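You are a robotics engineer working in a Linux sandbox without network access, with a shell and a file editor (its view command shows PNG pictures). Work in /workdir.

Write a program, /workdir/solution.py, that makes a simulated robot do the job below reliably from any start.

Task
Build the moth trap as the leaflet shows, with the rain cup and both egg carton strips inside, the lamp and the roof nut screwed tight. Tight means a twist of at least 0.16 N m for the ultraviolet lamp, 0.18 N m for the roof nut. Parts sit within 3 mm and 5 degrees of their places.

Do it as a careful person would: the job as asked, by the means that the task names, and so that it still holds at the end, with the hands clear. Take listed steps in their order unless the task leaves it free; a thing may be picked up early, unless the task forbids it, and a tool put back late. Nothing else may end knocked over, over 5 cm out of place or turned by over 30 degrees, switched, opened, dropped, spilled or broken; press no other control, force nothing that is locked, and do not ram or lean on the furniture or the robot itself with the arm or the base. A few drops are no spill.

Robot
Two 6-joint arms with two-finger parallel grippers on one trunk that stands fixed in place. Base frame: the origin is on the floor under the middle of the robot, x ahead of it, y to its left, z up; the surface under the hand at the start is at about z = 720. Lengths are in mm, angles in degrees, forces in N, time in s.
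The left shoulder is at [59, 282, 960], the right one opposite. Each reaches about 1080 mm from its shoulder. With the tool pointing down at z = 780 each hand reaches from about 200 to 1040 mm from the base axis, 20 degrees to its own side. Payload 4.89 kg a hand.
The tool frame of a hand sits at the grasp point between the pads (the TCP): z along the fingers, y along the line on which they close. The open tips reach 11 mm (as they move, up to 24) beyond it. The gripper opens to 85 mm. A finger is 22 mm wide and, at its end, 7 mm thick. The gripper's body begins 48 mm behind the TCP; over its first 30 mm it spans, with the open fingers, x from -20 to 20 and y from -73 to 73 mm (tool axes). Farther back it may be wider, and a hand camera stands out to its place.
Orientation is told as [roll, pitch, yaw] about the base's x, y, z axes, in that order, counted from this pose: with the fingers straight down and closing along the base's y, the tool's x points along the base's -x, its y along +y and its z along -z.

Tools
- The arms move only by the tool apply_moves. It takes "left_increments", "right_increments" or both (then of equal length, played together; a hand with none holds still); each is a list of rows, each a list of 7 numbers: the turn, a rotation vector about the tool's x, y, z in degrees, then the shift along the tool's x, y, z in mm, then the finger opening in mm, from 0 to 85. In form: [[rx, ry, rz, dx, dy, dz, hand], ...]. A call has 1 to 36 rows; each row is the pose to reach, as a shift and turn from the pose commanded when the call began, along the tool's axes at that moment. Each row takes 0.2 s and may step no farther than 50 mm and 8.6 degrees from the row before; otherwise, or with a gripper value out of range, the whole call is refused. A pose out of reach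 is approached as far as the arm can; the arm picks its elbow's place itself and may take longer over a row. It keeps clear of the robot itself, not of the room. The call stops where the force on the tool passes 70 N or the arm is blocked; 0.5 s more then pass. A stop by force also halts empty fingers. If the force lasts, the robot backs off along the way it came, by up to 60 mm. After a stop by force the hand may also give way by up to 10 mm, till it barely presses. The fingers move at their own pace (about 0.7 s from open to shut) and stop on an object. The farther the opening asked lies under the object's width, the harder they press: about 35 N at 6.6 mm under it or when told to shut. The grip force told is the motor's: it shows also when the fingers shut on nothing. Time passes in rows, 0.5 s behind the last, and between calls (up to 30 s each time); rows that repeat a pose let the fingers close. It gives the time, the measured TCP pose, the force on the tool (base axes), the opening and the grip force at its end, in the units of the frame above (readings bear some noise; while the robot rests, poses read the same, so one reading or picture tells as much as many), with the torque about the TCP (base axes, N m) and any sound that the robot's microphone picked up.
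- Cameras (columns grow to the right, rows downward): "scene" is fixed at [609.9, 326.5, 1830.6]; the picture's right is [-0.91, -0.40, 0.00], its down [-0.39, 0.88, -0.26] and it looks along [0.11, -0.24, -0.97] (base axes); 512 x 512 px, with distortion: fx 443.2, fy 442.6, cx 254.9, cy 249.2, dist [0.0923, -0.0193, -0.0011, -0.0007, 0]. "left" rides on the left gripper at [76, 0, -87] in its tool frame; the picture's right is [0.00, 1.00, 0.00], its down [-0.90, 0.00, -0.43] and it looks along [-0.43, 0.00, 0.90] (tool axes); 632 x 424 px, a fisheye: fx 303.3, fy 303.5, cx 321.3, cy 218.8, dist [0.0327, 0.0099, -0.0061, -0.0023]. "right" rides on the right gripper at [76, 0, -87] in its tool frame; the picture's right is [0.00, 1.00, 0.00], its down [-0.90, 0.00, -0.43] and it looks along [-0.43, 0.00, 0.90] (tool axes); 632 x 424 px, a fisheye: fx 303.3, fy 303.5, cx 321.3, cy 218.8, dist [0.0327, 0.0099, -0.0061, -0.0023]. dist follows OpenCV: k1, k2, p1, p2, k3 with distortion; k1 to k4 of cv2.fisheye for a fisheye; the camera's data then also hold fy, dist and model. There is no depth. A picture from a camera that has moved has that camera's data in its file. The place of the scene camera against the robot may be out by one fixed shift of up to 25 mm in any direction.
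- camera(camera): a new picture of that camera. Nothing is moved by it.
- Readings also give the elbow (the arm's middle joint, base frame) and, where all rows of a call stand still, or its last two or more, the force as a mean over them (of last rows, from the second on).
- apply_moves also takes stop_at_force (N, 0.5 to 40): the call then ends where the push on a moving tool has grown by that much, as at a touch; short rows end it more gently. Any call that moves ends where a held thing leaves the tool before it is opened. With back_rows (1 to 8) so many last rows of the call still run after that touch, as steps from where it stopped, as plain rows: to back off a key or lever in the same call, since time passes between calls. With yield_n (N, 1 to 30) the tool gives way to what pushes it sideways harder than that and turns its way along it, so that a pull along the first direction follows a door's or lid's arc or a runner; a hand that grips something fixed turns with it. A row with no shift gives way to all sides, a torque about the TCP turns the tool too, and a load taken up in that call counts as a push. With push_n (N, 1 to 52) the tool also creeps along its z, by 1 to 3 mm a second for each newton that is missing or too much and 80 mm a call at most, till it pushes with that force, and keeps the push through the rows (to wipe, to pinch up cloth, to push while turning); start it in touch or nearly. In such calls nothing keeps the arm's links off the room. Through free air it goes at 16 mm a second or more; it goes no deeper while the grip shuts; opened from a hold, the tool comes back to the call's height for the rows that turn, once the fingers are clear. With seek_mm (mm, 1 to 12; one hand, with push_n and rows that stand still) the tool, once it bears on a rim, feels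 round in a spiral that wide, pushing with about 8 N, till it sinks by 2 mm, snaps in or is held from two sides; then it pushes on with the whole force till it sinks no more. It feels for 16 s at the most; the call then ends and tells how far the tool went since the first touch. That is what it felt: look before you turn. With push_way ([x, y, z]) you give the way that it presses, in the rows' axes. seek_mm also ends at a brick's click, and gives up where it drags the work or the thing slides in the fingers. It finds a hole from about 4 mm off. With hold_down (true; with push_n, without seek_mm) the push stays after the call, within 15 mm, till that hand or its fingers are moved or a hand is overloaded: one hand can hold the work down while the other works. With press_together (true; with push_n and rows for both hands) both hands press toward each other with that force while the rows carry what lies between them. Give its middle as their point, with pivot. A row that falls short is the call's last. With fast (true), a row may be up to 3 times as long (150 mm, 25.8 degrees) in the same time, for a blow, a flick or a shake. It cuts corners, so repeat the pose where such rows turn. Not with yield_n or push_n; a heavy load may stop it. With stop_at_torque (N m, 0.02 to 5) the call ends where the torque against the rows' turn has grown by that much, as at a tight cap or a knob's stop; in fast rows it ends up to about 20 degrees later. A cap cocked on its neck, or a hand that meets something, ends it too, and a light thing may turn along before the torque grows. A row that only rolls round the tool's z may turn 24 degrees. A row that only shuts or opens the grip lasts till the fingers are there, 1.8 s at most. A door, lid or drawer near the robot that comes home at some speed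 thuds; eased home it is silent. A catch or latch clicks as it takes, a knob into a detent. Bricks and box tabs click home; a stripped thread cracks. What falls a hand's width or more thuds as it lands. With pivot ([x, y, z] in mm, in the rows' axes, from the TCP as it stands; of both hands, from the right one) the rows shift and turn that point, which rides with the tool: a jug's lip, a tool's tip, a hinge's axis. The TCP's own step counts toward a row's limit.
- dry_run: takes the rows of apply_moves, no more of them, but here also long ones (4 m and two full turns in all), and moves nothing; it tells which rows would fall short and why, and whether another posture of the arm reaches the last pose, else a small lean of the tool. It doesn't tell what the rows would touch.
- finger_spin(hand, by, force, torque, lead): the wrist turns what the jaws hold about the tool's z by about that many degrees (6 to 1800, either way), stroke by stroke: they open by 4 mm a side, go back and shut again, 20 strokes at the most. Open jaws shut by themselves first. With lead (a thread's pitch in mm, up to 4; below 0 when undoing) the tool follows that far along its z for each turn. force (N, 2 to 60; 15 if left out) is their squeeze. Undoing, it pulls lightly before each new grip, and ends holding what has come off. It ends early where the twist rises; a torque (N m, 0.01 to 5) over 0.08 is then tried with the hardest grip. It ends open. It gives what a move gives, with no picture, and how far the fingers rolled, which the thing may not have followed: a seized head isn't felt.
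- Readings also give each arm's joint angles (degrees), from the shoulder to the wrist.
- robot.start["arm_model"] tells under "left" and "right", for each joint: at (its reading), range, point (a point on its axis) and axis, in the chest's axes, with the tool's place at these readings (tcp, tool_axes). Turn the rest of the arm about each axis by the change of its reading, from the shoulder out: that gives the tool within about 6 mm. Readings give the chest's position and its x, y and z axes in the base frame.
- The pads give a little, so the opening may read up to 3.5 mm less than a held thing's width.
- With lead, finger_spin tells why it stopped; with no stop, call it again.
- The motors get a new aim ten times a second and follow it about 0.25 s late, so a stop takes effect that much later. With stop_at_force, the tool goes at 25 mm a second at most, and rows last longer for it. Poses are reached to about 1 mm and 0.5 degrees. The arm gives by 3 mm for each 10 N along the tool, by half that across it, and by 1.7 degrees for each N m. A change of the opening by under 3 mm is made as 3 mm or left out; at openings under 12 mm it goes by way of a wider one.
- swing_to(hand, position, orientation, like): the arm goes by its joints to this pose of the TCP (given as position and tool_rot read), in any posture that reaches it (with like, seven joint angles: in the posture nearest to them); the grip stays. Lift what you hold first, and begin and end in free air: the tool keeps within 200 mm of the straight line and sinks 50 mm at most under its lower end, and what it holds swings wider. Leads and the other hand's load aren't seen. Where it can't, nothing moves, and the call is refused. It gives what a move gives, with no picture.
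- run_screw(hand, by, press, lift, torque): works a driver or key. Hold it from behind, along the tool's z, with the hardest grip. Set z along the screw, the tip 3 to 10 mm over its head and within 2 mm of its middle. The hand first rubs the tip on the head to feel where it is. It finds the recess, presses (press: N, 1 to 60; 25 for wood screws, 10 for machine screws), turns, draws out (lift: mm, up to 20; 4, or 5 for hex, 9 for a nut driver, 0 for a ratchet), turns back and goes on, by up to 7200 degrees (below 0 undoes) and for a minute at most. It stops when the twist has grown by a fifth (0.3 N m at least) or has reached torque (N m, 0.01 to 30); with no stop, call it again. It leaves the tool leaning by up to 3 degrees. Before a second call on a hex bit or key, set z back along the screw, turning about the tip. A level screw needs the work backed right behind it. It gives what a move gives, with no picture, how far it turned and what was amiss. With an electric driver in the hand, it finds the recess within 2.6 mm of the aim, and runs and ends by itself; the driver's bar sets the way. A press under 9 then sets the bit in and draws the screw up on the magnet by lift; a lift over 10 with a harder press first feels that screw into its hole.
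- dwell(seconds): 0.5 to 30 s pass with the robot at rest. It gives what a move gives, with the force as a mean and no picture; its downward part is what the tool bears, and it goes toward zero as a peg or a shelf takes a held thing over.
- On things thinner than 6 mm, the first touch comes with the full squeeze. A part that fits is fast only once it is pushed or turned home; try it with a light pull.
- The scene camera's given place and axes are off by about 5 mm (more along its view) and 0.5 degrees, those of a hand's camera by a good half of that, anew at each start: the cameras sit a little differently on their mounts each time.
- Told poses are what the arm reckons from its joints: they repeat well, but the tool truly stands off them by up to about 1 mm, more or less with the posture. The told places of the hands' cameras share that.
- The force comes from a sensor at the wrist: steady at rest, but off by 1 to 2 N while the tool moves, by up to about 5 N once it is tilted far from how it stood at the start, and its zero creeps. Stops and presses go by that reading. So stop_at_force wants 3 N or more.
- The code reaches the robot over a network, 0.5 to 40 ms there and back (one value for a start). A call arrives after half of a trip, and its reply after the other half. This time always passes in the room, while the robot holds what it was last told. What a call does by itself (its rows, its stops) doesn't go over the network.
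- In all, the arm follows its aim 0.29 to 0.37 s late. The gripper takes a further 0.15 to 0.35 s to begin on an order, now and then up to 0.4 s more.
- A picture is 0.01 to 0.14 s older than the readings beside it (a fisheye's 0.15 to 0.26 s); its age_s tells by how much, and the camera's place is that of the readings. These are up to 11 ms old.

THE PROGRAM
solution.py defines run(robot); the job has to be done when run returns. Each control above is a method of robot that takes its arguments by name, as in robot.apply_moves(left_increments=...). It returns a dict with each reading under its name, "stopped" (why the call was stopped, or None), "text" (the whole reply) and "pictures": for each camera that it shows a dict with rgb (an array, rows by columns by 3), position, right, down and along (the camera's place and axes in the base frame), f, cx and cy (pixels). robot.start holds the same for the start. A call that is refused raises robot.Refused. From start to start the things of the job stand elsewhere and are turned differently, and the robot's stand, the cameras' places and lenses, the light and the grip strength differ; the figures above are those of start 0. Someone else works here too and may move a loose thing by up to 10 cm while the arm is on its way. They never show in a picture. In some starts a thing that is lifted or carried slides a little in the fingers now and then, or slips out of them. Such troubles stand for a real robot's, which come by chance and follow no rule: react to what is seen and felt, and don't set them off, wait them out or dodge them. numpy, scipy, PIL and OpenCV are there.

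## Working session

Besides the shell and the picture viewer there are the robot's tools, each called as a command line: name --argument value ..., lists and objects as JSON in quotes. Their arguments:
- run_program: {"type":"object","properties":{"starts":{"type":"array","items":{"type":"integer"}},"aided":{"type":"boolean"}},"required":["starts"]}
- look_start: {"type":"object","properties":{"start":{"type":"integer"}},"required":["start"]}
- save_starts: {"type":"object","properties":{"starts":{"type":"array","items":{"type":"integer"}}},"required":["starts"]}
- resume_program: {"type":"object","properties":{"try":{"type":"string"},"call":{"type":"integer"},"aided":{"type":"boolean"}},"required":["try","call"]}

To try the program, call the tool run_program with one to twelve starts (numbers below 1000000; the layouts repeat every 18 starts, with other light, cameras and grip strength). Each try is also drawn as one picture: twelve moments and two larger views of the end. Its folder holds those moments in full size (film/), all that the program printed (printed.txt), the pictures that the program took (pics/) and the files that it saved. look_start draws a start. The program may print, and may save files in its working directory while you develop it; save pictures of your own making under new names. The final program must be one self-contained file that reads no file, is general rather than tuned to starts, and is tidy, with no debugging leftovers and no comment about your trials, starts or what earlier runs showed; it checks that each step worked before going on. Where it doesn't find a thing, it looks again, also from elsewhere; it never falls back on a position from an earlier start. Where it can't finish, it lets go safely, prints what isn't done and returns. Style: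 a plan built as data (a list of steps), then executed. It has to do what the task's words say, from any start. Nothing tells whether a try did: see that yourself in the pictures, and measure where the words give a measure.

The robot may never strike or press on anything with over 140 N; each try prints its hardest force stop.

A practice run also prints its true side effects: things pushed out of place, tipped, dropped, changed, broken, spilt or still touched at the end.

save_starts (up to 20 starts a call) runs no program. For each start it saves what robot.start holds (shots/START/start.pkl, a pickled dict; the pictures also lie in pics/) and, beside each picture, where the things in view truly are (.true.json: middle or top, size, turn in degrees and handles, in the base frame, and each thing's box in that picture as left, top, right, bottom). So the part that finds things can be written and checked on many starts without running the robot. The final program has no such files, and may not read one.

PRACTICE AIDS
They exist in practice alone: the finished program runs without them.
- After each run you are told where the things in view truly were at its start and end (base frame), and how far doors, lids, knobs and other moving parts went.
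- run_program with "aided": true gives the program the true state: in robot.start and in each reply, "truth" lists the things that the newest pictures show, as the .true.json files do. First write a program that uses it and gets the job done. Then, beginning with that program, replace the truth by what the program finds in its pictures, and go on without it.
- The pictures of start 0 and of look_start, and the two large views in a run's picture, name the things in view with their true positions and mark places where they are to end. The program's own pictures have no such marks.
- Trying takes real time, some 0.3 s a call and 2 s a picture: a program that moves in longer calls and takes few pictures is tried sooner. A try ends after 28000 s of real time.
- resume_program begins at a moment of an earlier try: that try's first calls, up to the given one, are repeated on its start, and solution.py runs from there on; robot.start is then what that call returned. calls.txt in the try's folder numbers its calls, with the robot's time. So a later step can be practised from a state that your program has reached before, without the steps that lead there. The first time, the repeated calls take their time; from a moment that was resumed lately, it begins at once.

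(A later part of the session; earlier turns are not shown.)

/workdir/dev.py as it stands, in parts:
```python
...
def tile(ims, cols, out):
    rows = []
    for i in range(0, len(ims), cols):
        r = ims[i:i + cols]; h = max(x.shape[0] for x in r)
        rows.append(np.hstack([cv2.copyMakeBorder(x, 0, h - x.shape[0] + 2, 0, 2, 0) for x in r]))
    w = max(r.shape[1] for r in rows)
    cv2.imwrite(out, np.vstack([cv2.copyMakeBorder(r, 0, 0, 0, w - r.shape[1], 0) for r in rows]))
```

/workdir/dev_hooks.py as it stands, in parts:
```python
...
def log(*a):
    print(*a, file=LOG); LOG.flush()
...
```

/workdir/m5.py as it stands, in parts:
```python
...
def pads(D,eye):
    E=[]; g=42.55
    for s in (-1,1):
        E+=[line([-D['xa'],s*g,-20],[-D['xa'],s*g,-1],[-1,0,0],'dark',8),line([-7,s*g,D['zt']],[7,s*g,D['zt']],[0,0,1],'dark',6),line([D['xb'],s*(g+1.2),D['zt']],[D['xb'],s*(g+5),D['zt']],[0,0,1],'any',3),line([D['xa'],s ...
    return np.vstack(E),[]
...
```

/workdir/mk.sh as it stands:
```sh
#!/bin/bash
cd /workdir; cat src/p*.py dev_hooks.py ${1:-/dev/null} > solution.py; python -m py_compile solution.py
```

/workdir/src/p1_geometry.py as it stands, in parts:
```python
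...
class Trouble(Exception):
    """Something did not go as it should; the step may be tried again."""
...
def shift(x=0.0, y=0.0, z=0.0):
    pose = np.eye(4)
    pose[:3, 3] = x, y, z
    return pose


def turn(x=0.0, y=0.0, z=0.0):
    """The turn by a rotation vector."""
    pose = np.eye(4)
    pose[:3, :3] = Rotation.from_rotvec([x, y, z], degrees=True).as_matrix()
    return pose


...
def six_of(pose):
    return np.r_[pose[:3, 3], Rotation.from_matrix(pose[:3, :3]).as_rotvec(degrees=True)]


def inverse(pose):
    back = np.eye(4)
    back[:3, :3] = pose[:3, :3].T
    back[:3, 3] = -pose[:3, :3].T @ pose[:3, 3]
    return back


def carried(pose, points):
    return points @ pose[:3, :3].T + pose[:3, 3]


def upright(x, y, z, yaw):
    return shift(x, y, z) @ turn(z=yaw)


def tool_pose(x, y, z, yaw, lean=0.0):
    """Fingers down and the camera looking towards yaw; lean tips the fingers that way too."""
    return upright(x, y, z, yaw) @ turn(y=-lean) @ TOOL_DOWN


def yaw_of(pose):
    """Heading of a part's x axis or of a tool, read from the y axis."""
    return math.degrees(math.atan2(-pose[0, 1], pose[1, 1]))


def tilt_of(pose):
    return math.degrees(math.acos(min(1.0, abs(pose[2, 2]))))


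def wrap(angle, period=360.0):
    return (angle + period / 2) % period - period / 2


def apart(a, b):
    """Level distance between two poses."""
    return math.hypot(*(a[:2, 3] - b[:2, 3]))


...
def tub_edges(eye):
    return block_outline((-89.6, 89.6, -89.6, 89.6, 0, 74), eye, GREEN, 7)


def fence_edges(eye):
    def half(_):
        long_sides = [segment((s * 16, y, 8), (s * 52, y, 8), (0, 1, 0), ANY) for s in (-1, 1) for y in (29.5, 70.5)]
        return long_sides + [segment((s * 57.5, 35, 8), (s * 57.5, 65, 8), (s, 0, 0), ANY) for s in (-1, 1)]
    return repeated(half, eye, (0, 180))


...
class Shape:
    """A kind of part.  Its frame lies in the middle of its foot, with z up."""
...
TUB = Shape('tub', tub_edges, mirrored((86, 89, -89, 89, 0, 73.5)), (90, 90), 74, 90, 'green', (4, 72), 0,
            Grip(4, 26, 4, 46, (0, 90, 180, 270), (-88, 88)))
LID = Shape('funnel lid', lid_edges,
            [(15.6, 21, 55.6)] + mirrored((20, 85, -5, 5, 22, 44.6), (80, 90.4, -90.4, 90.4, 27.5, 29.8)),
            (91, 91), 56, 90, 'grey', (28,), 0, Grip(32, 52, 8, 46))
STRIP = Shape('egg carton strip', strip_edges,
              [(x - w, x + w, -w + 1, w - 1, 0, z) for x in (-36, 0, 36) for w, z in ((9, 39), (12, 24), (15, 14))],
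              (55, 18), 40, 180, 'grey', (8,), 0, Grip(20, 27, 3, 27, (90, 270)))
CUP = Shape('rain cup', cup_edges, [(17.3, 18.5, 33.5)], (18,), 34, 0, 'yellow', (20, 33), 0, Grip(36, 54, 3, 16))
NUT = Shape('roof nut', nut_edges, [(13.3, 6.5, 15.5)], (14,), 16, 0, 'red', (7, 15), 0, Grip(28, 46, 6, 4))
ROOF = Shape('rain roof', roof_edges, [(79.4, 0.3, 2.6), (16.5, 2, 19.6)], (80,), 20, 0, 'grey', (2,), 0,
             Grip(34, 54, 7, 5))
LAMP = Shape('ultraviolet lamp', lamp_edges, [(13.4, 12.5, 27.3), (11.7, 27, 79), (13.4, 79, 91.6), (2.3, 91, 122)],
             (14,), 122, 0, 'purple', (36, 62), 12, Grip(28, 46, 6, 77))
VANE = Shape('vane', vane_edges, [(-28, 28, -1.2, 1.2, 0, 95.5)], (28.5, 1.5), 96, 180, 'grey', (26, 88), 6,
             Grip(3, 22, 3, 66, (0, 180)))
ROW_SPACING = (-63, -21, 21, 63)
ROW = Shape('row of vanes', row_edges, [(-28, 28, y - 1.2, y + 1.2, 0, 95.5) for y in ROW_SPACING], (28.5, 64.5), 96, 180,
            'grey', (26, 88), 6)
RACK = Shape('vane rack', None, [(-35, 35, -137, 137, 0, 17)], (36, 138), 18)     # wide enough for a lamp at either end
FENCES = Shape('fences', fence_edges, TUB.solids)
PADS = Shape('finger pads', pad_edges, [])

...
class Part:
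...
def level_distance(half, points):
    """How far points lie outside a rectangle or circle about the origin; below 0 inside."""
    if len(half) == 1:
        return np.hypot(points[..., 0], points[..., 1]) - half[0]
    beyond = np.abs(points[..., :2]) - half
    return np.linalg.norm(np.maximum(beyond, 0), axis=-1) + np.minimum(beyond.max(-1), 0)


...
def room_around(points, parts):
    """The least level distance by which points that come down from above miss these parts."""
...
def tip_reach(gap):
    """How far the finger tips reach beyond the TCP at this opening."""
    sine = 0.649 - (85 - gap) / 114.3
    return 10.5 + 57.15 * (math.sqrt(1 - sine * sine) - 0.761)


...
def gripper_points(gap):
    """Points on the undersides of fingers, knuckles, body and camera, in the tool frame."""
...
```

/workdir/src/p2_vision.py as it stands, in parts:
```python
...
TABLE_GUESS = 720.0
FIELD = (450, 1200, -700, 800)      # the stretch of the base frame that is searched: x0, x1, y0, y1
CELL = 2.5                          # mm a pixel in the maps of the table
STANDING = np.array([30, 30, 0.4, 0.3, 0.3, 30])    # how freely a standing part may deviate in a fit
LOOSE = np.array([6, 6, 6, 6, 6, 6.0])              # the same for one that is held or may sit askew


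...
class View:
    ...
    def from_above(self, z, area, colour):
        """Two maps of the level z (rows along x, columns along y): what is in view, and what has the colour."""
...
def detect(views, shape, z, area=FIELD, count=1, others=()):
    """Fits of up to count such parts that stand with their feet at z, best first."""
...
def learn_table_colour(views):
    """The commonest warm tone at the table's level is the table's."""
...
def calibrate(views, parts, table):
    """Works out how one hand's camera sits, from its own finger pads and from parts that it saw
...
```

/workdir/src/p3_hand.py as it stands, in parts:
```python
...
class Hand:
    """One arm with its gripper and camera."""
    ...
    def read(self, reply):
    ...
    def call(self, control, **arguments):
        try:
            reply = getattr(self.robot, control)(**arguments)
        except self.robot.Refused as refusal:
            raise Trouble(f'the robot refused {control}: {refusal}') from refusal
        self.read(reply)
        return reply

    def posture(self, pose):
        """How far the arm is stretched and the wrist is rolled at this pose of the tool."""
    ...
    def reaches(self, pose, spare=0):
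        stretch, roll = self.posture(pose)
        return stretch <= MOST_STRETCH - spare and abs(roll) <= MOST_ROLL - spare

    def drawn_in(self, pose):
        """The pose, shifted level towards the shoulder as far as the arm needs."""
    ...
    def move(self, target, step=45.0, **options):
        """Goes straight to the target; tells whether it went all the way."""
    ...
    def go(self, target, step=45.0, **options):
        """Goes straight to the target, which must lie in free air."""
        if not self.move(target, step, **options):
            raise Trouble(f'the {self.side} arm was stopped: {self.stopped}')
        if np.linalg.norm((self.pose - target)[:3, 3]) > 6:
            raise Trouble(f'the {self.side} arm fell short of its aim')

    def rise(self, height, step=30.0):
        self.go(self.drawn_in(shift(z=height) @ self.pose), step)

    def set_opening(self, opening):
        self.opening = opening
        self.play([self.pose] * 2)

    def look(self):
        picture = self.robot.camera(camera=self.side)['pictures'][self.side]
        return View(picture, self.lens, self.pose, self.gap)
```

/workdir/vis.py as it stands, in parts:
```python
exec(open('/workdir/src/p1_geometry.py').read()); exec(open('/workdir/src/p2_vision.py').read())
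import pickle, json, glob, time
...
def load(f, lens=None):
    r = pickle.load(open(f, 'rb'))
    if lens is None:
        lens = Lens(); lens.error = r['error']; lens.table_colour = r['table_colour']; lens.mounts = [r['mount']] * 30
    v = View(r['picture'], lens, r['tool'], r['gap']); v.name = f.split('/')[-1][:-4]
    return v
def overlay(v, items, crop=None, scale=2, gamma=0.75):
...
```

```bash
cd /workdir && python - <<'E'
v=open('src/p2_vision.py').read()
v=v.replace("STANDING = np.array([30, 30, 0.4, 0.3, 0.3, 30])","STANDING = np.array([30, 30, 0.1, 0.05, 0.05, 30])")
v=v.replace("""LOOSE = np.array([6, 6, 6, 6, 6, 6.0])              # the same for one that is held or may sit askew
""","""LOOSE = np.array([6, 6, 6, 6, 6, 6.0])              # the same for one that may sit askew
HELD = np.array([3, 0.3, 0.15, 0.1, 0.5, 0.5])      # the same for one between the pads, in the tool's axes
""")
open('src/p2_vision.py','w').write(v)
g=open('src/p1_geometry.py').read()
g=g.replace("FENCES = Shape('fences', fence_edges, TUB.solids)","FENCES = Shape('fences', fence_edges, TUB.solids)\nOPEN_TUB = Shape('open tub', lambda eye: np.vstack([tub_edges(eye), fence_edges(eye)]), TUB.solids)")
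open('src/p1_geometry.py','w').write(g)
E
cat > src/p4_bench.py <<'E'


# ---------------------------------------------------------------- the bench and what stands on it

KIT = ((TUB, 1), (LID, 1), (ROOF, 1), (CUP, 1), (NUT, 1), (LAMP, 1), (ROW, 1), (STRIP, 2))
# Places to look from, for the left hand (mirrored for the right): x, y, z, yaw, lean.
SURVEY = ((680, 340, 1020, 0, 2), (790, 330, 1000, 85, -8), (790, 330, 1000, -85, 0), (700, 70, 1000, 0, 0))
LOOKOUTS = ((870, 150, 980, -20, 8), (900, 420, 980, 0, 8), (640, 480, 1000, 10, -12), (620, 200, 1000, -15, -12),
            (760, 0, 1000, -60, -5), (820, 520, 1000, 70, -5))


def standing(pose, z):
    """The pose, set upright with its foot at z."""
    return upright(pose[0, 3], pose[1, 3], z, yaw_of(pose))


class Bench:
    """The two hands, and what is known about the parts on the table."""

    def __init__(self, robot):
        self.hands = [Hand(robot, 'left'), Hand(robot, 'right')]
        self.parts = []
        self.table = TABLE_GUESS
        self.table_room = None      # map: how far each spot of the table is from its edge or from foreign things

    def loose(self, shape):
        return [part for part in self.parts if part.shape is shape and not part.fitted]

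    def fitted(self, shape):
        return [part for part in self.parts if part.shape is shape and part.fitted]

    def besides(self, *parts):
        return [part for part in self.parts if part not in parts]

    def travel(self, hand, target):
        """Takes the hand to the target, high enough to clear what stands near its way."""
        for other in self.hands:
            if other is not hand and other.sign * other.pose[1, 3] + other.sign * -target[1, 3] < 480:
                self.cruise(other, tool_pose(480, 500 * other.sign, 1020, 0))
        self.cruise(hand, target)

    def cruise(self, hand, target):
        way = np.linspace(hand.pose[:3, 3], target[:3, 3], 40)
        zones = [(140, -40), (80, tip_reach(hand.gap))]
        if hand.load:
            zones.append((np.linalg.norm(hand.load.shape.half) + 30, hand.pose[2, 3] - hand.load.pose[2, 3]))
        level = max(way[0, 2], way[-1, 2])
        for part in self.besides(hand.load):
            distance = level_distance(part.shape.half, carried(inverse(part.pose), way)).min()
            level = max([level] + [part.top + hang + 18 for radius, hang in zones if distance < radius])
        if level > way[0, 2] + 4:
            hand.rise(level - way[0, 2], 45)
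        if level > way[-1, 2] + 4:
            hand.go(hand.drawn_in(shift(z=level - way[-1, 2]) @ target))
        hand.go(target)

    def look_from(self, hand, place):
        x, y, z, yaw, lean = place
        self.travel(hand, hand.drawn_in(tool_pose(x, y * hand.sign, z, yaw * hand.sign, lean)))
        return hand.look()

    def spot(self, views, shape, count=1, area=FIELD):
        """Adds up to count parts of this kind that the views show standing on the table."""
        z = self.table + shape.stands
        fits = detect(views, shape, z, area, count, self.parts)
        for found in fits:
            pose = standing(found.pose, z)
            if shape is ROW:
                self.parts += [Part(VANE, pose @ shift(y=y)) for y in ROW_SPACING] + [Part(RACK, pose)]
            else:
                self.parts.append(Part(shape, pose))
        return len(fits)

    def survey(self):
        """Looks over the table, finds the parts and works out how the cameras sit."""
        views = {hand: [self.look_from(hand, place) for place in SURVEY] for hand in self.hands}
        for own in views.values():
            learn_table_colour(own)
            calibrate(own, [], self.table)
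        every = [view for own in views.values() for view in own]
        for shape, count in KIT:
            self.spot(every, shape, count)
        marks = [part for part in self.parts if part.shape in (TUB, LID, ROOF, CUP, NUT, LAMP, VANE)]
        self.table = np.mean([calibrate(own, marks, self.table) for own in views.values()])
        for part in self.parts:
            part.pose = standing(part.pose, self.table + part.shape.stands)
        self.map_table(every)

    def map_table(self, views):
        wood = np.max([view.from_above(self.table, FIELD, 'wood')[1] for view in views], axis=0) > 0.5
        cells = np.dstack([*(np.indices(wood.shape) + 0.5) * CELL, np.zeros(wood.shape)]) + [FIELD[0], FIELD[2], 0]
        for part in self.parts:
            wood |= level_distance(part.shape.half, carried(inverse(part.pose), cells)) < 30
        wood = cv2.morphologyEx(wood.astype(np.uint8), cv2.MORPH_CLOSE, np.ones((3, 3), np.uint8))
        self.table_room = cv2.distanceTransform(wood, cv2.DIST_L2, 5) * CELL

    def on_table(self, points):
        """The least distance of the points from the table's edge."""
        cells = ((points[:, :2] - [FIELD[0], FIELD[2]]) / CELL).astype(int).clip(0, np.array(self.table_room.shape) - 1)
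        return self.table_room[cells[:, 0], cells[:, 1]].min()

    def find(self, shape):
        """A loose part of this kind; if none is known, it is looked for from one place after another."""
        views = []
        for place, hand in [(place, hand) for place in LOOKOUTS + SURVEY for hand in self.hands]:
            if self.loose(shape):
                break
            views.append(self.look_from(hand, place))
            self.spot(views, shape)
        if not self.loose(shape):
            raise Trouble(f'the {shape.name} was not found')
        return self.loose(shape)[0]

    def shift_part(self, part, pose):
        """Notes a new pose for a part; what is fitted to it goes along."""
        change = pose @ inverse(part.pose)
        for moved in [p for p in self.parts if p.fitted] if part.fitted else [part]:
            moved.pose = change @ moved.pose

    def refine(self, view, part, shape=None):
        """Measures a part that stands where it was last seen, or nearly."""
        found = fit([view], shape or part.shape, part.pose, STANDING, 8, self.besides(part))
        if found.good:
            self.shift_part(part, standing(found.pose, part.pose[2, 3]))
        return found.good

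    def follow(self, view, part):
        """Measures a part that someone may have moved; tells how far it is from where it was last seen."""
        before, others = part.pose, self.besides(part)
        fits = [fit([view], part.shape, before, STANDING, 8, others)]
        if fits[0].support < 0.75:
            x, y, z = before[:3, 3]
            fits += detect([view], part.shape, z, (x - 240, x + 240, y - 240, y + 240), 1, others)
        found = max(fits, key=lambda f: f.support)
        if not found.good:
            raise Trouble(f'the {part.shape.name} is not where it was')
        yaw = yaw_of(before) + wrap(yaw_of(found.pose) - yaw_of(before), part.shape.period or 360)
        self.shift_part(part, upright(*found.pose[:2, 3], before[2, 3], yaw))
        return apart(before, part.pose)
E
cat > src/p5_handling.py <<'E'


# ---------------------------------------------------------------- picking up and putting down

HIGH_LOOK, LOW_LOOK = 110, 32       # how far over the grip the hand stops to look


def grips(shape, leans, yaws=None):
    """Tool poses, in the part's frame, at which the fingers can shut on it."""
    grip = shape.grip
    return [turn(z=yaw) @ tool_pose(0, offset, grip.tips + 11 * abs(math.sin(math.radians(lean))), 0, lean)
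            @ shift(z=-tip_reach(grip.width))
            for lean in leans for yaw in yaws or grip.yaws for offset in grip.offsets]


def likenesses(shape, pose):
    """The poses in which the part would look the same."""
    return [pose @ turn(z=yaw) for yaw in np.arange(0, 360, shape.period or 30)]


def effort(bench, hand, part, tool, headroom):
    """How awkward it is to bring the open hand down to this pose; infinite where it cannot be done."""
    if not hand.reaches(shift(z=headroom) @ tool, 3):
        return math.inf
    room = room_around(carried(tool, gripper_points(part.shape.grip.opening)), bench.besides(part))
    if room < 4:
        return math.inf
    return 0.04 * abs(hand.posture(tool)[1]) + 0.5 * tilt_of(tool) + 2 * max(0, 16 - room)


def best_seat(bench, hand, part, grasp, seats):
    """The least effort with which the part, so held, can be set in one of the seats, and that seat."""
    efforts = [effort(bench, hand, part, seat @ inverse(grasp), 90) for seat in seats]
    return min(efforts), seats[int(np.argmin(efforts))]


def choose_grip(bench, part, options, seats=None, hands=None):
    """The hand and the grip that suit best both for taking the part and for one of the seats."""
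    ways = sorted(((effort(bench, hand, part, part.pose @ grip, HIGH_LOOK), index, hand, grip)
                   for hand in hands or bench.hands for index, grip in enumerate(options)), key=lambda way: way[:2])
    least, best = math.inf, None
    for taking, _, hand, grip in ways:
        if taking < least:
            total = taking + (best_seat(bench, hand, part, inverse(grip), seats)[0] if seats else 0)
            if total < least:
                least, best = total, (hand, grip)
    return best


def approach(bench, hand, part, grip):
    """Brings the open hand down round the part, measuring it on the way; tells whether it was still there."""
    hand.opening = 85
    bench.travel(hand, shift(z=HIGH_LOOK) @ part.pose @ grip)
    if bench.follow(hand.look(), part) > 15:
        return False
    hand.opening = max(part.shape.grip.opening, 50)
    hand.go(shift(z=LOW_LOOK + 16 * (part.shape is TUB)) @ part.pose @ grip, 30)
    if bench.follow(hand.look(), part) > 8:
        return False
    hand.opening = part.shape.grip.opening
    hand.go(shift(z=LOW_LOOK) @ part.pose @ grip)
    hand.go(part.pose @ grip, 3, stop_at_force=6)
    return True


def shut_on(hand, part):
    grip = part.shape.grip
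    hand.set_opening(max(0, grip.width - grip.squeeze))
    if hand.gap < grip.width - 3.6 or hand.gap > grip.width + 4:
        raise Trouble(f'the fingers did not shut on the {part.shape.name}')
    hand.load, hand.grasp = part, inverse(hand.pose) @ part.pose


def weigh_up(hand, view):
    """Measures how the load sits between the pads."""
    part = hand.load
    found = fit([view], part.shape, part.pose, HELD, 8, about=view.tool @ shift(z=tip_reach(hand.gap) - 8))
    if not found.good:
        raise Trouble(f'the {part.shape.name} is not held as it should be')
    hand.grasp = inverse(view.tool) @ found.pose
    part.pose = hand.pose @ hand.grasp


def let_go(hand):
    part, hand.load = hand.load, None
    hand.set_opening(part.shape.grip.opening)
    hand.go(shift(z=LOW_LOOK + 10) @ hand.pose, 12)
E
cat > body.py <<'E'

_fit = fit
def fit(views, shape, guess, freedom=STANDING, span=8, others=(), about=None):
    f = _fit(views, shape, guess, freedom, span, others, about)
    if len(views) == 1:
        A = guess if about is None else about
        log(f'     fit {shape.name} s{f.support:.2f}/{f.count} at {f.pose[:3,3]} yaw {yaw_of(f.pose):.2f} d{six_of(inverse(A) @ f.pose @ inverse(guess) @ A)} +-{f.doubt}')
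        FITS.append((views[0].name, shape.name, f.pose)); pickle.dump(FITS, open('fits.pkl', 'wb'))
    return f
FITS = []
SHAPES = {s.name: s for s in (TUB, LID, STRIP, CUP, NUT, ROOF, LAMP, VANE, RACK)}
def save(b, name):
    st = dict(calls=CALLS[0], table=b.table, room=b.table_room, parts=[(p.shape.name, p.pose, p.fitted) for p in b.parts],
              hands=[(h.lens.error, h.lens.table_colour, h.lens.mount, h.opening, b.parts.index(h.load) if h.load else None, h.grasp) for h in b.hands])
    pickle.dump(st, open(f'state_{CALLS[0]}.pkl', 'wb')); log('=====', name, 'state', CALLS[0])
def restore(b, path):
    st = pickle.load(open(path, 'rb')); b.table, b.table_room = st['table'], st['room']; CALLS[0] = st['calls']
    b.parts = [Part(SHAPES[n], p, f) for n, p, f in st['parts']]
    for h, (e, c, m, o, l, g) in zip(b.hands, st['hands']):
        h.lens.error, h.lens.table_colour, h.lens.mounts, h.opening, h.load, h.grasp = e, c, [m] * 20, o, None if l is None else b.parts[l], g
E
cat body.py >> dev_hooks.py
cat > body.py <<'E'

def take(b, part, seats, leans=(0,), hands=None):
    for _ in range(3):
        hand, grip = choose_grip(b, part, grips(part.shape, leans), seats, hands)
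        if approach(b, hand, part, grip): break
    shut_on(hand, part)
    return hand

def put(b, hand, base, seat, entry, shape=None, high=None):
    part = hand.load
    _, s = best_seat(b, hand, part, hand.grasp, likenesses(part.shape, base.pose @ seat)); seat = inverse(base.pose) @ s
    b.travel(hand, shift(z=high) @ base.pose @ seat @ inverse(hand.grasp))
    v = hand.look(); weigh_up(hand, v); b.follow(v, base); b.refine(v, base, shape)
    hand.go(shift(z=high) @ base.pose @ seat @ inverse(hand.grasp))
    hand.go(shift(z=entry + 6) @ base.pose @ seat @ inverse(hand.grasp), 20)
    v = hand.look(); weigh_up(hand, v); b.refine(v, base, shape)
    hand.go(shift(z=entry + 3) @ base.pose @ seat @ inverse(hand.grasp))
    save(b, 'over seat')
    hand.move(shift(z=-4) @ base.pose @ seat @ inverse(hand.grasp), 1.0, stop_at_force=5)
    log('   left', six_of(inverse(base.pose @ seat) @ part.pose))
    hand.call('dwell', seconds=0.5)
    hand.look()
    let_go(hand); part.pose = base.pose @ seat; part.fitted = True
    v = hand.look(); fit([v], part.shape, part.pose, LOOSE, 8, b.besides(part))
    save(b, 'placed ' + part.shape.name)

def run(robot):
    b = Bench(robot); b.survey(); save(b, 'surveyed')
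    log([h.lens.error for h in b.hands], b.table)
    tub = b.find(TUB)
    hand = take(b, tub, None, hands=[b.hands[0]])
    hand.go(shift(790 - tub.pose[0, 3], 10 - tub.pose[1, 3]) @ hand.pose, 5, stop_at_force=25)
    let_go(hand); tub.fitted = True
    hand = b.hands[1]; hand.opening = 85
    for yaw in (0, 90, -90):
        b.travel(hand, tool_pose(*tub.pose[:2, 3], b.table + 150, yaw + 20))
        v = hand.look(); b.follow(v, tub)
        fs = [fit([v], FENCES, tub.pose @ turn(z=a), STANDING * [.03, .03, 1, 1, 1, .02], 3.5) for a in (0, 90)]
    if fs[1].support > fs[0].support: tub.pose = tub.pose @ turn(z=90)
    save(b, 'tub')
    for shape, seat, entry in ((CUP, shift(z=4), 16), (STRIP, shift(0, 50, 4), 6), (STRIP, shift(0, -50, 4), 6), (LID, shift(z=47), 27)):
        part = b.find(shape)
        hand = take(b, part, likenesses(shape, tub.pose @ seat))
        hand.go(shift(z=45) @ hand.pose, 10); weigh_up(hand, hand.look())
        put(b, hand, tub, seat, entry, OPEN_TUB, 90 if shape is not LID else 70)
E
./mk.sh body.py
```

```text
(no output)
```

run_program --starts '[2]'

```text
start 2: the program crashed; ended at 172 s after 103 calls; force stops 0; side effects: none; picture: runs/008_start2/film.png
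truly, at the start (base frame, mm): moth trap tub middle [838.0, 19.0, 757.0], turned 126.0 degrees; egg carton strip middle [639.0, -27.0, 740.0], turned 11.0 degrees; egg carton strip middle [643.0, -173.0, 740.0], turned 168.0 degrees; rain cup middle [631.0, -355.0, 737.0], turned -146.0 degrees; funnel lid middle [864.0, 323.0, 748.0], turned 31.0 degrees; vane middle [654.0, 368.0, 774.0], turned -80.0 degrees; vane middle [661.0, 327.0, 774.0], turned -80.0 degrees; vane middle [668.0, 285.0, 774.0], turned -80.0 degrees; vane middle [676.0, 244.0, 774.0], turned -80.0 degrees; rain roof middle [816.0, -221.0, 730.0], turned 179.0 degrees; ultraviolet lamp middle [684.0, 193.0, 793.0], turned -80.0 degrees; roof nut middle [929.0, -291.0, 728.0], turned 171.0 degrees; vane rack middle [669.0, 279.0, 732.0], turned -80.0 degrees
truly, at the end (base frame, mm): moth trap tub middle [791.0, 9.0, 757.0], turned 126.0 degrees; egg carton strip middle [817.0, 68.0, 745.0], turned -42.0 degrees; egg carton strip middle [752.0, -21.0, 744.0], turned 125.0 degrees; rain cup middle [791.0, 8.0, 741.0], turned -114.0 degrees; funnel lid middle [864.0, 323.0, 748.0], turned 31.0 degrees; vane middle [654.0, 368.0, 774.0], turned -80.0 degrees; vane middle [661.0, 327.0, 774.0], turned -80.0 degrees; vane middle [668.0, 285.0, 774.0], turned -80.0 degrees; vane middle [676.0, 244.0, 774.0], turned -80.0 degrees; rain roof middle [816.0, -221.0, 730.0], turned 179.0 degrees; ultraviolet lamp middle [684.0, 193.0, 793.0], turned -80.0 degrees; roof nut middle [929.0, -291.0, 728.0], turned 171.0 degrees; leaflet middle [1129.0, 151.0, 853.0], turned -83.0 degrees; vane rack middle [669.0, 279.0, 732.0], turned -80.0 degrees
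Traceback (most recent call last):
  File "solution.py", line 1112, in run
    put(b, hand, tub, seat, entry, OPEN_TUB, 90 if shape is not LID else 70)
    ~~~^^^^^^^^^^^^^^^^^^^^^^^^^^^^^^^^^^^^^^^^^^^^^^^^^^^^^^^^^^^^^^^^^^^^^
  File "solution.py", line 1079, in put
    b.travel(hand, shift(z=high) @ base.pose @ seat @ inverse(hand.grasp))
    ~~~~~~~~^^^^^^^^^^^^^^^^^^^^^^^^^^^^^^^^^^^^^^^^^^^^^^^^^^^^^^^^^^^^^^
  File "solution.py", line 830, in travel
    self.cruise(hand, target)
    ~~~~~~~~~~~^^^^^^^^^^^^^^
  File "solution.py", line 845, in cruise
    hand.go(target)
    ~~~~~~~^^^^^^^^
  File "solution.py", line 777, in go
    raise Trouble(f'the {self.side} arm was stopped: {self.stopped}')
<run_path>.Trouble: the right arm was stopped: stopped in row 9 (right hand): the held thing left the tool; the commanded pose is now the measured one
```

```bash
cd /workdir && cat > lg.sh <<'E'
#!/bin/bash
# lg.sh dir from to
awk -v a=$2 -v b=$3 '/^#/{n=substr($1,2)+0} n>=a && n<=b' /workdir/runs/$1/log.txt | sed -E 's/ +/ /g; s/\[ /[/g; s/ \]/]/g; s/apply_ \{.(left|right)_increments.: ./\1 /; s/-0\.0([],])/0\1/g; s/0\.0([],])/0\1/g; s/, /,/g; s/ \+-\[.*//' | cut -c1-${4:-230}
E
chmod +x lg.sh; ./lg.sh 008_start2 18 110
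```

```text
#18 t30 right 2r [-0.3,-0.2,0.1,-2.6,-0.8,19.8,85.0]'} -> p[789.8 -329.7 999.9] rot[0. 7.8 -84.8] F[-0.2 0.5 0.] T[-0.07 -0.03 0.01] gap85.2 gf0.1 
#19 look 019r
#20 t35 right 24r [11.6,-1.0,-169.4,-0.3,0.2,-0.1,85.0]'} -> p[789.5 -329.9 999.9] rot[-0.1 -0.1 84.8] F[0.4 0.1 0.] T[-0.01 0.06 0.01] gap85.2 gf0.1 
#21 look 021r
#22 t38 right 12r [0,0.2,84.8,-250.7,112.7,0.1,85.0]'} -> p[700.1 -70.1 1000.1] rot[0. -0.1 0.] F[0.2 0.2 1.] T[-0.03 0.03 0.01] gap85.2 gf0.1 
#23 look 023r
===== surveyed state 23
[array([3.07,-2.36,5.43,-0.2 ,-0.07,0.31]),array([-0.12,0.29,0.94,-0.15,-0.15,-0.05])] 719.6112733838277
#24 t56 right 2r [0,0,0,0,0,-19.9,85.0]'} -> p[700.5 -70.4 1020.2] rot[0. -0.1 0.] F[0.8 0.4 0.2] T[-0.04 0.13 0.01] gap85.2 gf0.0 
#25 t59 right 12r [0,0.1,0,220.5,-429.6,-0.2,85.0]'} -> p[479.1 -500. 1019.9] rot[0. -0.1 0.] F[-0.3 0.5 0.] T[-0.05 -0.04 0.01] gap85.2 gf0.1 
#26 t63 left 15r [0.1,0,53.9,-284.5,-532.6,-0.9,85.0]'} -> p[764.8 -33.1 1020.6] rot[-0.1 -0.2 -53.6] F[-1.4 0. 0.1] T[0.03 -0.19 0.02] gap85.2 gf0.0 
#27 t64 left 4r [-0.1,0.2,0,0.1,2.1,120.9,85.0]'} -> p[766.8 -31.7 899.8] rot[0.3 0. -53.6] F[-1.3 -0.1 0.8] T[0.03 -0.18 0.03] gap85.2 gf0.0 
#28 look 028l
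 fit tub s0.94/161 at [837.93 18.93 719.69] yaw 36.11 d[-0.16 -1.17 0.08 -0.01 -0.02 -0.27]
#29 t66 left 4r [0.3,0,0.3,-1.0,-1.0,62.1,50]'} -> p[767. -32.2 837.4] rot[-0.2 0. -54.] F[-1.5 1.1 1.2] T[-0.14 -0.21 0.03] gap50.4 gf0.1 
#30 look 030l
 fit tub s0.98/131 at [837.99 18.95 719.71] yaw 36.10 d[0.06 -0.03 0.1 0. -0.04 -0.01]
#31 t67 left 2r [-0.2,0,-0.1,-0.5,-0.4,15.7,26.0]'} -> p[766.2 -33.1 822.] rot[0.3 0. -54.] F[-1.1 0.3 0.3] T[-0.02 -0.14 0.03] gap26.4 gf0.1 
#32 t70 left 12r [0.3,0,-0.1,-0.2,0.5,32.3,26.0]','stop_at_force': 6} -> p[767.2 -33.1 789.7] rot[-0.2 0. -54.] F[-0.9 0.3 0.4] T[0. -0.12 0.04] gap26.4 gf0.0 
#33 t72 left 2r [0,0,0,0,0,0,0]'} -> p[767.2 -33.1 789.8] rot[-0.2 0. -53.8] F[-1.1 0. 0.5] T[-0.05 -0.17 0.16] gap4.0 gf29.9 
#34 t74 left 11r [0,0,0,21.1,-44.0,0.2,0]','stop_at_force': 25} -> p[719.8 -41.8 790.] rot[-0.2 -0.1 -54.1] F[-0.5 -1.1 0.7] T[0.14 -0.15 -0.04] gap4.0 gf29.5 
#35 t76 left 2r [0,0,0,0,0,0,26.0]'} -> p[719.8 -41.8 790.] rot[-0.2 -0.1 -54.1] F[-1.5 -0.8 0.2] T[0.14 -0.19 0.02] gap26.0 gf0.1 
#36 t78 left 5r [0,0,0,-0.1,-0.1,-42.0,26.0]'} -> p[719.8 -41.8 831.9] rot[-0.2 -0.1 -54.1] F[0. 0.2 0.4] T[-0.02 0.02 0.01] gap26.0 gf0.0 
#37 t79 left 6r [0,0,0,-0.3,-0.7,-188.1,26.0]'} -> p[719.5 -42.4 1019.7] rot[-0.2 -0.1 -54.1] F[-1.4 0.6 -0.1] T[-0.06 -0.23 0.01] gap26.0 gf0.0 
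#38 t83 left 15r [-0.2,0,-54.1,579.8,124.0,-1.7,26.0]'} -> p[477.1 498.8 1021.7] rot[0.2 -0.2 0.1] F[-1.1 -0.2 0.6] T[0.04 -0.16 0.01] gap26.0 gf0.0 
#39 t88 right 15r [0,0.1,-20,-311.8,509.8,0.5,85.0]'} -> p[792. 9.1 1019.4] rot[0.1 0. 20.] F[0.5 0.2 0.1] T[-0.04 0.06 0.01] gap85.2 gf0.1 
#40 t90 right 5r [0.1,0,0,0.8,0.7,149.8,85.0]'} -> p[790.3 10.4 870.] rot[0.1 0. 20.] F[0.7 -0.2 0.5] T[0.04 0.09 0.01] gap85.2 gf0.0 
#41 look 041r
 fit tub s0.99/160 at [791.13 9.41 719.92] yaw 35.98 d[-0.07 -0.41 0.11 -0.01 -0.03 0.18]
 fit fences s0.24/28 at [791.88 10.48 719.82] yaw 35.63 d[1.24 0.43 0.01 -0. -0. -0.35]
 fit fences s0.65/75 at [791.66 8.89 719.83] yaw 125.90 d[-0.73 -0.13 0.02 -0.01 0. -0.07]
#42 t94 right 13r [0.1,0.1,-90,-0.4,-1.2,0.4,85.0]'} -> p[791.4 9.8 869.6] rot[0.1 -0.1 109.7] F[0.7 0.3 -0.5] T[-0.05 0.1 0.01] gap85.2 gf0.1 
#43 look 043r
 fit tub s0.98/158 at [791.63 8.92 719.92] yaw 35.94 d[0.12 -0.69 0.11 0.01 -0.01 -0.03]
 fit fences s0.28/32 at [791.7 8.94 719.81] yaw 36.39 d[0.07 -0.03 -0. -0. 0. 0.45]
 fit fences s0.84/97 at [790.72 9.45 719.81] yaw 125.99 d[0.97 0.42 -0.01 -0.01 0. 0.05]
#44 t99 right 24r [0.2,-0.2,179.7,0.9,0.1,0,85.0]'} -> p[791.9 9. 869.8] rot[-0.1 -0.2 -69.7] F[0.5 0.1 -0.3] T[-0.02 0.07 0.] gap85.2 gf0.0 
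#45 look 045r
 fit tub s0.98/158 at [791.56 9.81 719.87] yaw 35.97 d[0.47 0.76 0.06 0.03 -0.01 0.03]
 fit fences s0.31/36 at [790.29 9.84 719.81] yaw 36.00 d[-1.01 0.77 0. -0. 0. 0.03]
 fit fences s0.76/88 at [791.02 10.98 719.76] yaw 125.85 d[1.26 -0.25 -0.05 0.01 -0.01 -0.12]
===== tub state 45
#46 t102 right 10r [-0.2,0.1,-55.0,-285.4,-277.8,2.9,85.0]'} -> p[629.9 -354.9 867.9] rot[0.2 -0.2 -14.8] F[0.7 0.8 0.2] T[-0.11 0.1 0.01] gap85.2 gf0.1 
#47 look 047r
 fit rain cup s0.98/79 at [630.91 -354.99 719.6] yaw 0.61 d[0.57 0.05 -0.01 0. 0. 0.26]
#48 t104 right 4r [0.2,0.2,-0.4,-0.7,-0.1,77.5,54.0]'} -> p[630.5 -355.7 790.5] rot[-0.2 0. -14.3] F[0.3 0.2 0.4] T[-0.04 0.04 0.02] gap54.0 gf0.0 
#49 look 049r
 fit rain cup s0.95/77 at [631.11 -354.61 719.62] yaw 0.48 d[0.2 0.38 0.01 -0. 0. -0.13]
#50 t105 right 2r [-0.2,0,0.2,-0.3,1.2,0.1,54.0]'} -> p[631.5 -354.9 790.5] rot[-0.2 0. -14.3] F[0.5 0.1 0.4] T[-0.02 0.06 0.01] gap54.4 gf0.1 
#51 t108 right 12r [-0.2,0,0.2,0.5,0.3,32.1,54.0]','stop_at_force': 6} -> p[630.7 -354.5 758.2] rot[0.3 0.1 -14.7] F[0.7 0.4 0.3] T[-0.06 0.09 0.03] gap54.0 gf0.1 
#52 t109 right 2r [0,0,0,0,0,0,33.0]'} -> p[630.7 -354.5 758.2] rot[0.3 0.1 -14.7] F[0.8 0.3 0.7] T[-0.05 0.11 0.03] gap35.6 gf18.6 
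#53 t111 right 6r [0,0,0,0.1,0.2,-45.0,33.0]'} -> p[630.8 -353.9 802.8] rot[0.3 0.1 -14.7] F[0.2 -0.3 -0.4] T[0.04 0.02 0.] gap35.6 gf18.5 
#54 look 054r
 fit rain cup s0.92/54 at [631.59 -353.97 764.27] yaw 0.49 d[-0.33 0.14 -0.06 0. -0.09 -0.]
#55 t112 right 3r [0,0,0,0.1,0.3,-49.6,33.0]'} -> p[630.8 -354.3 852.7] rot[0.3 0.1 -14.7] F[0.4 0.1 -0.3] T[-0.01 0.06 0.] gap35.6 gf18.6 
#56 t115 right 10r [0.1,0.3,-35.5,-62.7,392.3,2.2,33.0]'} -> p[791.3 10. 851.8] rot[0.2 0.2 20.8] F[0. 0.4 -0.2] T[-0.07 -0.01 0.02] gap35.6 gf18.2 
#57 look 057r
 fit rain cup s0.92/54 at [791.74 10.35 813.23] yaw 35.98 d[0.16 -0.08 -0.06 0. -0.04 0.]
 fit tub s0.99/127 at [790.96 9.43 719.98] yaw 125.94 d[0.04 0.71 0.17 -0.01 0.02 -0.03]
 fit open tub s0.85/183 at [791.03 9.4 720.] yaw 125.95 d[-0.07 -0.04 0.19 -0.02 0.03 0.01]
#58 t116 right 2r [-0.1,0,0,1.1,-0.8,-0.5,33.0]'} -> p[790.8 8.6 852.4] rot[0.1 0.2 20.7] F[0.4 0.2 0.] T[-0.03 0.06 0.01] gap35.6 gf17.4 
#59 t118 right 5r [-0.2,0,-0.1,-0.1,0.2,68.1,33.0]'} -> p[790.6 9.2 784.7] rot[0.6 0.3 20.7] F[0. 0.3 0.3] T[-0.05 0.01 0.01] gap35.6 gf17.6 
#60 look 060r
 fit rain cup s0.86/51 at [790.87 9.78 746.24] yaw 35.88 d[0.17 -0.07 -0.04 0. -0.04 0.]
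 fit open tub s0.77/112 at [791.09 9.49 719.96] yaw 125.93 d[0.03 -0.1 0.15 -0.01 -0. -0.02]
#61 t119 right 2r [0.4,0,-0.1,0,-0.2,3.5,33.0]'} -> p[790.6 9.2 780.4] rot[0.1 0.2 20.7] F[0.5 0.3 0.1] T[-0.04 0.06 0.02] gap35.6 gf17.2 
===== over seat state 61
#62 t122 right 24r [-0.1,0.1,-0.1,0,-0.2,22.2,33.0]','stop_at_force': 5} -> p[790.3 8.7 775.9] rot[0.1 0. 20.7] F[0.7 0.3 -0.3] T[-0.05 0.1 0.01] gap35.6 gf17.2 stopped in row 9 (right hand): the force on the tool changed by as mu
 left [-0.3 -0.19 13.69 -0.21 -0.22 -0.08]
#63 t123 dwell {'seconds': 0.5} -> p[790.4 8.8 776.4] rot[0.2 0. 20.8] F[0.3 0.5 -0.7] T[-0.08 0.05 0.01] gap35.6 gf17.2 
#64 look 064r
#65 t124 right 2r [0,0,0,0,0,0,54.0]'} -> p[790.4 8.8 776.4] rot[0.2 0. 20.8] F[0.4 0. -0.2] T[-0.02 0.06 0.01] gap53.6 gf0.0 
#66 t126 right 5r [0,0,0,0,0.1,-42.0,54.0]'} -> p[790.3 8.9 818.7] rot[0.2 0. 20.8] F[0.8 0.2 -0.3] T[-0.03 0.12 0.] gap53.6 gf0.0 
#67 look 067r
 fit rain cup s0.94/76 at [791.05 7.96 723.46] yaw 35.94 d[-0.93 -1.21 -0.35 -0.87 0.44 0.]
===== placed rain cup state 67
#68 t127 right 3r [0,0,0,0,0.2,-61.9,85.0]'} -> p[790.4 8.8 880.2] rot[0.2 0. 20.7] F[0.6 -0.2 -0.3] T[0.02 0.09 0.] gap85.2 gf0.0 
#69 t130 right 9r [0.2,0.1,-57.6,202.6,-116.8,-0.8,85.0]'} -> p[643.4 -172.7 880.9] rot[0. 0.2 78.4] F[0.7 0.8 -0.1] T[-0.11 0.09 0.01] gap85.2 gf0.0 
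#70 look 070r
 fit egg carton strip s0.88/81 at [642.94 -172.24 719.6] yaw 167.66 d[-0.81 0.03 -0.01 -0.01 0. -0.64]
#71 t131 right 4r [0,-0.2,0.7,-0.6,0.5,78.3,50]'} -> p[642.4 -171.7 803.2] rot[0.4 0. 77.9] F[0.9 0.3 0.9] T[-0.06 0.13 0.01] gap50.4 gf0.2 
#72 look 072r
 fit egg carton strip s0.85/60 at [642.47 -171.03 719.6] yaw 168.03 d[0.72 -1.08 -0.01 -0. 0. 0.37]
#73 t132 right 2r [0.4,0,-0.1,-0.7,0.1,0.6,27.0]'} -> p[642.3 -171.7 802.2] rot[-0.3 -0.1 77.9] F[0.6 0.7 0.6] T[-0.09 0.08 0.01] gap27.2 gf0.1 
#74 t135 right 12r [-0.3,0.1,-0.1,-0.6,0.1,31.6,27.0]','stop_at_force': 6} -> p[642.8 -170.7 771.8] rot[-0.3 -0.1 77.9] F[0.3 0. 3.4] T[0. 0.11 0.] gap26.8 gf0.0 
#75 t138 right 2r [0,0,0,0,0,0,17.0]'} -> p[642.6 -170.8 771.1] rot[0. 0.3 77.9] F[0.2 0.1 0.7] T[0. 0.05 0.01] gap23.2 gf19.1 
#76 t140 right 6r [0,0,0,0.2,0,-45.0,17.0]'} -> p[642.3 -170.7 815.7] rot[0. 0.3 77.9] F[0.6 0.3 -0.6] T[-0.04 0.1 -0.02] gap23.2 gf19.5 
#77 look 077r
 fit egg carton strip s0.81/44 at [641.72 -170.54 764.19] yaw 168.02 d[-0.09 0.5 0.02 -0.03 -0.31 0.01]
#78 t141 right 3r [0,0,0,0.3,0,-49.6,17.0]'} -> p[642.7 -171.5 866.] rot[0. 0.3 77.9] F[0.1 -0.1 -0.7] T[0.01 0.02 0.] gap23.2 gf19.5 
#79 t143 right 7r [-0.3,0.3,42.1,-170.6,-74.3,-0.2,17.0]'} -> p[750.7 -19.9 864.9] rot[0.5 0.3 36.1] F[0.1 0.2 0.2] T[-0.03 0.02 0.] gap20.4 gf10.9 
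#80 look 080r
 fit egg carton strip s0.65/35 at [748.09 -20.08 813.39] yaw 126.49 d[2.37 0.26 0.04 -0.01 -0.11 -0.3]
 fit tub s0.83/102 at [791.43 9.28 719.85] yaw 125.97 d[-0.37 -0.15 0.04 0.03 0. 0.04]
 fit open tub s0.84/123 at [791.54 9.29 719.87] yaw 126.00 d[-0.05 -0.1 0.06 0.02 0.01 0.02]
#81 t144 right 2r [0.6,0.4,0.5,-2.9,-1.3,-0.5,17.0]'} -> p[754. -18.9 866.2] rot[-0.2 0.9 35.6] F[-0.2 0. 0.2] T[0.01 -0.02 0.] gap20.4 gf10.7 
#82 t146 right 5r [-0.1,-0.2,0,-0.9,0.1,78.8,17.0]'} -> p[753.6 -19.2 787.2] rot[-0.2 0.8 35.6] F[0.2 0. 0.6] T[0.01 0.03 0.] gap20.4 gf11.0 
#83 look 083r
 fit egg carton strip s0.69/36 at [751.19 -19.57 735.55] yaw 126.17 d[-0.45 0.32 0.03 -0.01 -0.24 -0.21]
 fit open tub s0.76/73 at [790.99 9.26 719.81] yaw 125.82 d[0.3 0.46 0. 0.03 0. -0.17]
#84 t147 right 2r [-0.1,0.2,0.4,0.6,-0.2,2.7,17.0]'} -> p[753.3 -19.7 785.3] rot[-0.2 0.8 35.2] F[-0.3 1.5 2.3] T[-0.07 0.07 0.09] gap20.4 gf10.8 
===== over seat state 84
#85 t149 right 15r [-0.1,0.2,0,-0.1,0.1,13.7,17.0]','stop_at_force': 5} -> p[753.3 -20.4 781.3] rot[-0.1 0.8 35.1] F[0.3 0.2 0.9] T[0.08 0.09 0.02] gap20.4 gf10.9 stopped in row 8 (right hand): the force on the tool changed by as 
 left [-0.62 0.16 5.74 -0.18 -0.01 -0.13]
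#86 t150 dwell {'seconds': 0.5} -> p[753.3 -20.3 781.4] rot[-0.1 0.8 35.1] F[0.2 0.6 0.9] T[0. 0.07 0.02] gap20.4 gf10.4 
#87 look 087r
#88 t151 right 2r [0,0,0,0,0,0,27.0]'} -> p[753.3 -20.3 781.4] rot[-0.1 0.8 35.1] F[0.1 0.2 0.7] T[-0.03 0.02 0.02] gap26.8 gf0.1 
#89 t153 right 5r [0,0,0,0.6,-0.1,-42.0,27.0]'} -> p[753.3 -20.4 823.] rot[-0.1 0.8 35.1] F[0.1 0.1 -0.2] T[0. 0.02 0.] gap26.8 gf0.0 
#90 look 090r
 fit egg carton strip s0.80/47 at [752.23 -21.44 725.59] yaw 125.28 d[-2.21 -0.6 1.78 -1.44 0.58 -0.55]
===== placed egg carton strip state 90
#91 t155 right 3r [0,0,0,0.8,-0.1,-57.6,85.0]'} -> p[753.6 -20.1 880.6] rot[-0.2 1.2 35.1] F[0.8 0.3 -0.1] T[-0.03 0.11 0.] gap85.2 gf0.0 
#92 t158 right 10r [0.5,-1.2,-65.8,98.9,60.6,1.9,85.0]'} -> p[638. -27.2 880.6] rot[-0.2 0. 101.] F[0.9 0.1 -0.1] T[-0.01 0.13 0.] gap85.2 gf0.1 
#93 look 093r
 fit egg carton strip s0.95/86 at [635.74 -28.12 719.62] yaw 10.99 d[-2.16 -0.31 0. 0. 0. 0.06]
#94 t159 right 4r [-0.2,0,0,0.5,2.7,78.0,50]'} -> p[635.3 -28.1 802.6] rot[-0.2 0. 101.] F[0.1 0. 0.7] T[0. 0.02 0.] gap50.4 gf0.1 
#95 look 095r
 fit egg carton strip s0.80/55 at [635.5 -27.68 719.63] yaw 10.91 d[-0.15 0.48 0.02 0. -0. -0.08]
#96 t160 right 2r [-0.2,0,0.1,-0.4,-0.3,0,27.0]'} -> p[635.2 -28.1 802.5] rot[0.3 -0.1 101.] F[0. 0.4 0.5] T[-0.04 0.01 0.] gap27.2 gf0.0 
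#97 t163 right 12r [0.3,0.1,0.1,-0.3,-0.5,31.9,27.0]','stop_at_force': 6} -> p[636.4 -27.2 771.7] rot[0.2 -0.1 101.] F[0.1 0.4 3.2] T[-0.07 0.1 0.01] gap26.8 gf0.0 
#98 t166 right 2r [0,0,0,0,0,0,17.0]'} -> p[636.3 -27.3 771.3] rot[-0.1 0.2 101.] F[0.7 0.6 3.7] T[-0.2 0.25 0.02] gap23.2 gf19.7 
#99 t167 right 6r [0,0,0,0.2,-0.1,-45.0,17.0]'} -> p[635.5 -27.6 815.8] rot[-0.4 0.1 101.] F[0.5 0.4 -0.7] T[-0.04 0.06 0.] gap23.2 gf19.8 
#100 look 100r
 fit egg carton strip s0.78/42 at [634.82 -28.2 764.08] yaw 11.21 d[0.58 0.18 0.03 -0.02 -0.41 -0.29]
#101 t168 left 2r [0.2,0.2,0.1,-2.9,1.2,1.7,26.0]'} -> p[481. 499.9 1019.1] rot[0.2 -0.2 0.1] F[-1.2 -0.9 -0.1] T[0.13 -0.17 0.04] gap26.0 gf0.2 
#102 t170 right 3r [0,0,0,0.1,-0.3,-49.7,17.0]'} -> p[635.9 -27.5 865.2] rot[-0.4 0.1 101.] F[-0.1 0.3 -0.6] T[-0.02 -0.01 0.] gap23.2 gf19.6 
#103 t172 right 10r [-0.7,0.8,65.4,-26.9,-205.9,1.1,17.0]'} -> p[829.2 36.2 864.4] rot[0.4 1. 36.9] F[-0.3 0.2 -0.2] T[-0.02 -0.03 0.01] gap16.4 gf0.1 stopped in row 9 (right hand): the held thing left the tool; the commanded pose
```

```bash
cd /workdir && cat > sf.py <<'E'
# sf.py dir scale cols crop(x0,y0,x1,y1|0) names...  : pictures with the last fits drawn in
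from vis import *
from dev import tile
import sys
d=sys.argv[1]; sc=float(sys.argv[2]); cols=int(sys.argv[3]); crop=eval(sys.argv[4])
F=pickle.load(open(f'runs/{d}/fits.pkl','rb')); S={s.name:s for s in list(globals().values()) if isinstance(s,Shape)}
ims=[]
for n in sys.argv[5:]:
    for f in sorted(glob.glob(f'runs/{d}/{int(n):03d}[lr].pkl')):
        v=load(f); last={k:p for m,k,p in F if m==v.name}
        ims.append(overlay(v,[(S[k],p) for k,p in last.items()],crop,sc))
tile(ims,cols,'v/m.png')
E
python sf.py 008_start2 1.6 3 '(130,60,510,400)' 60 67 72 77 80 87
```

```text
(no output)
```

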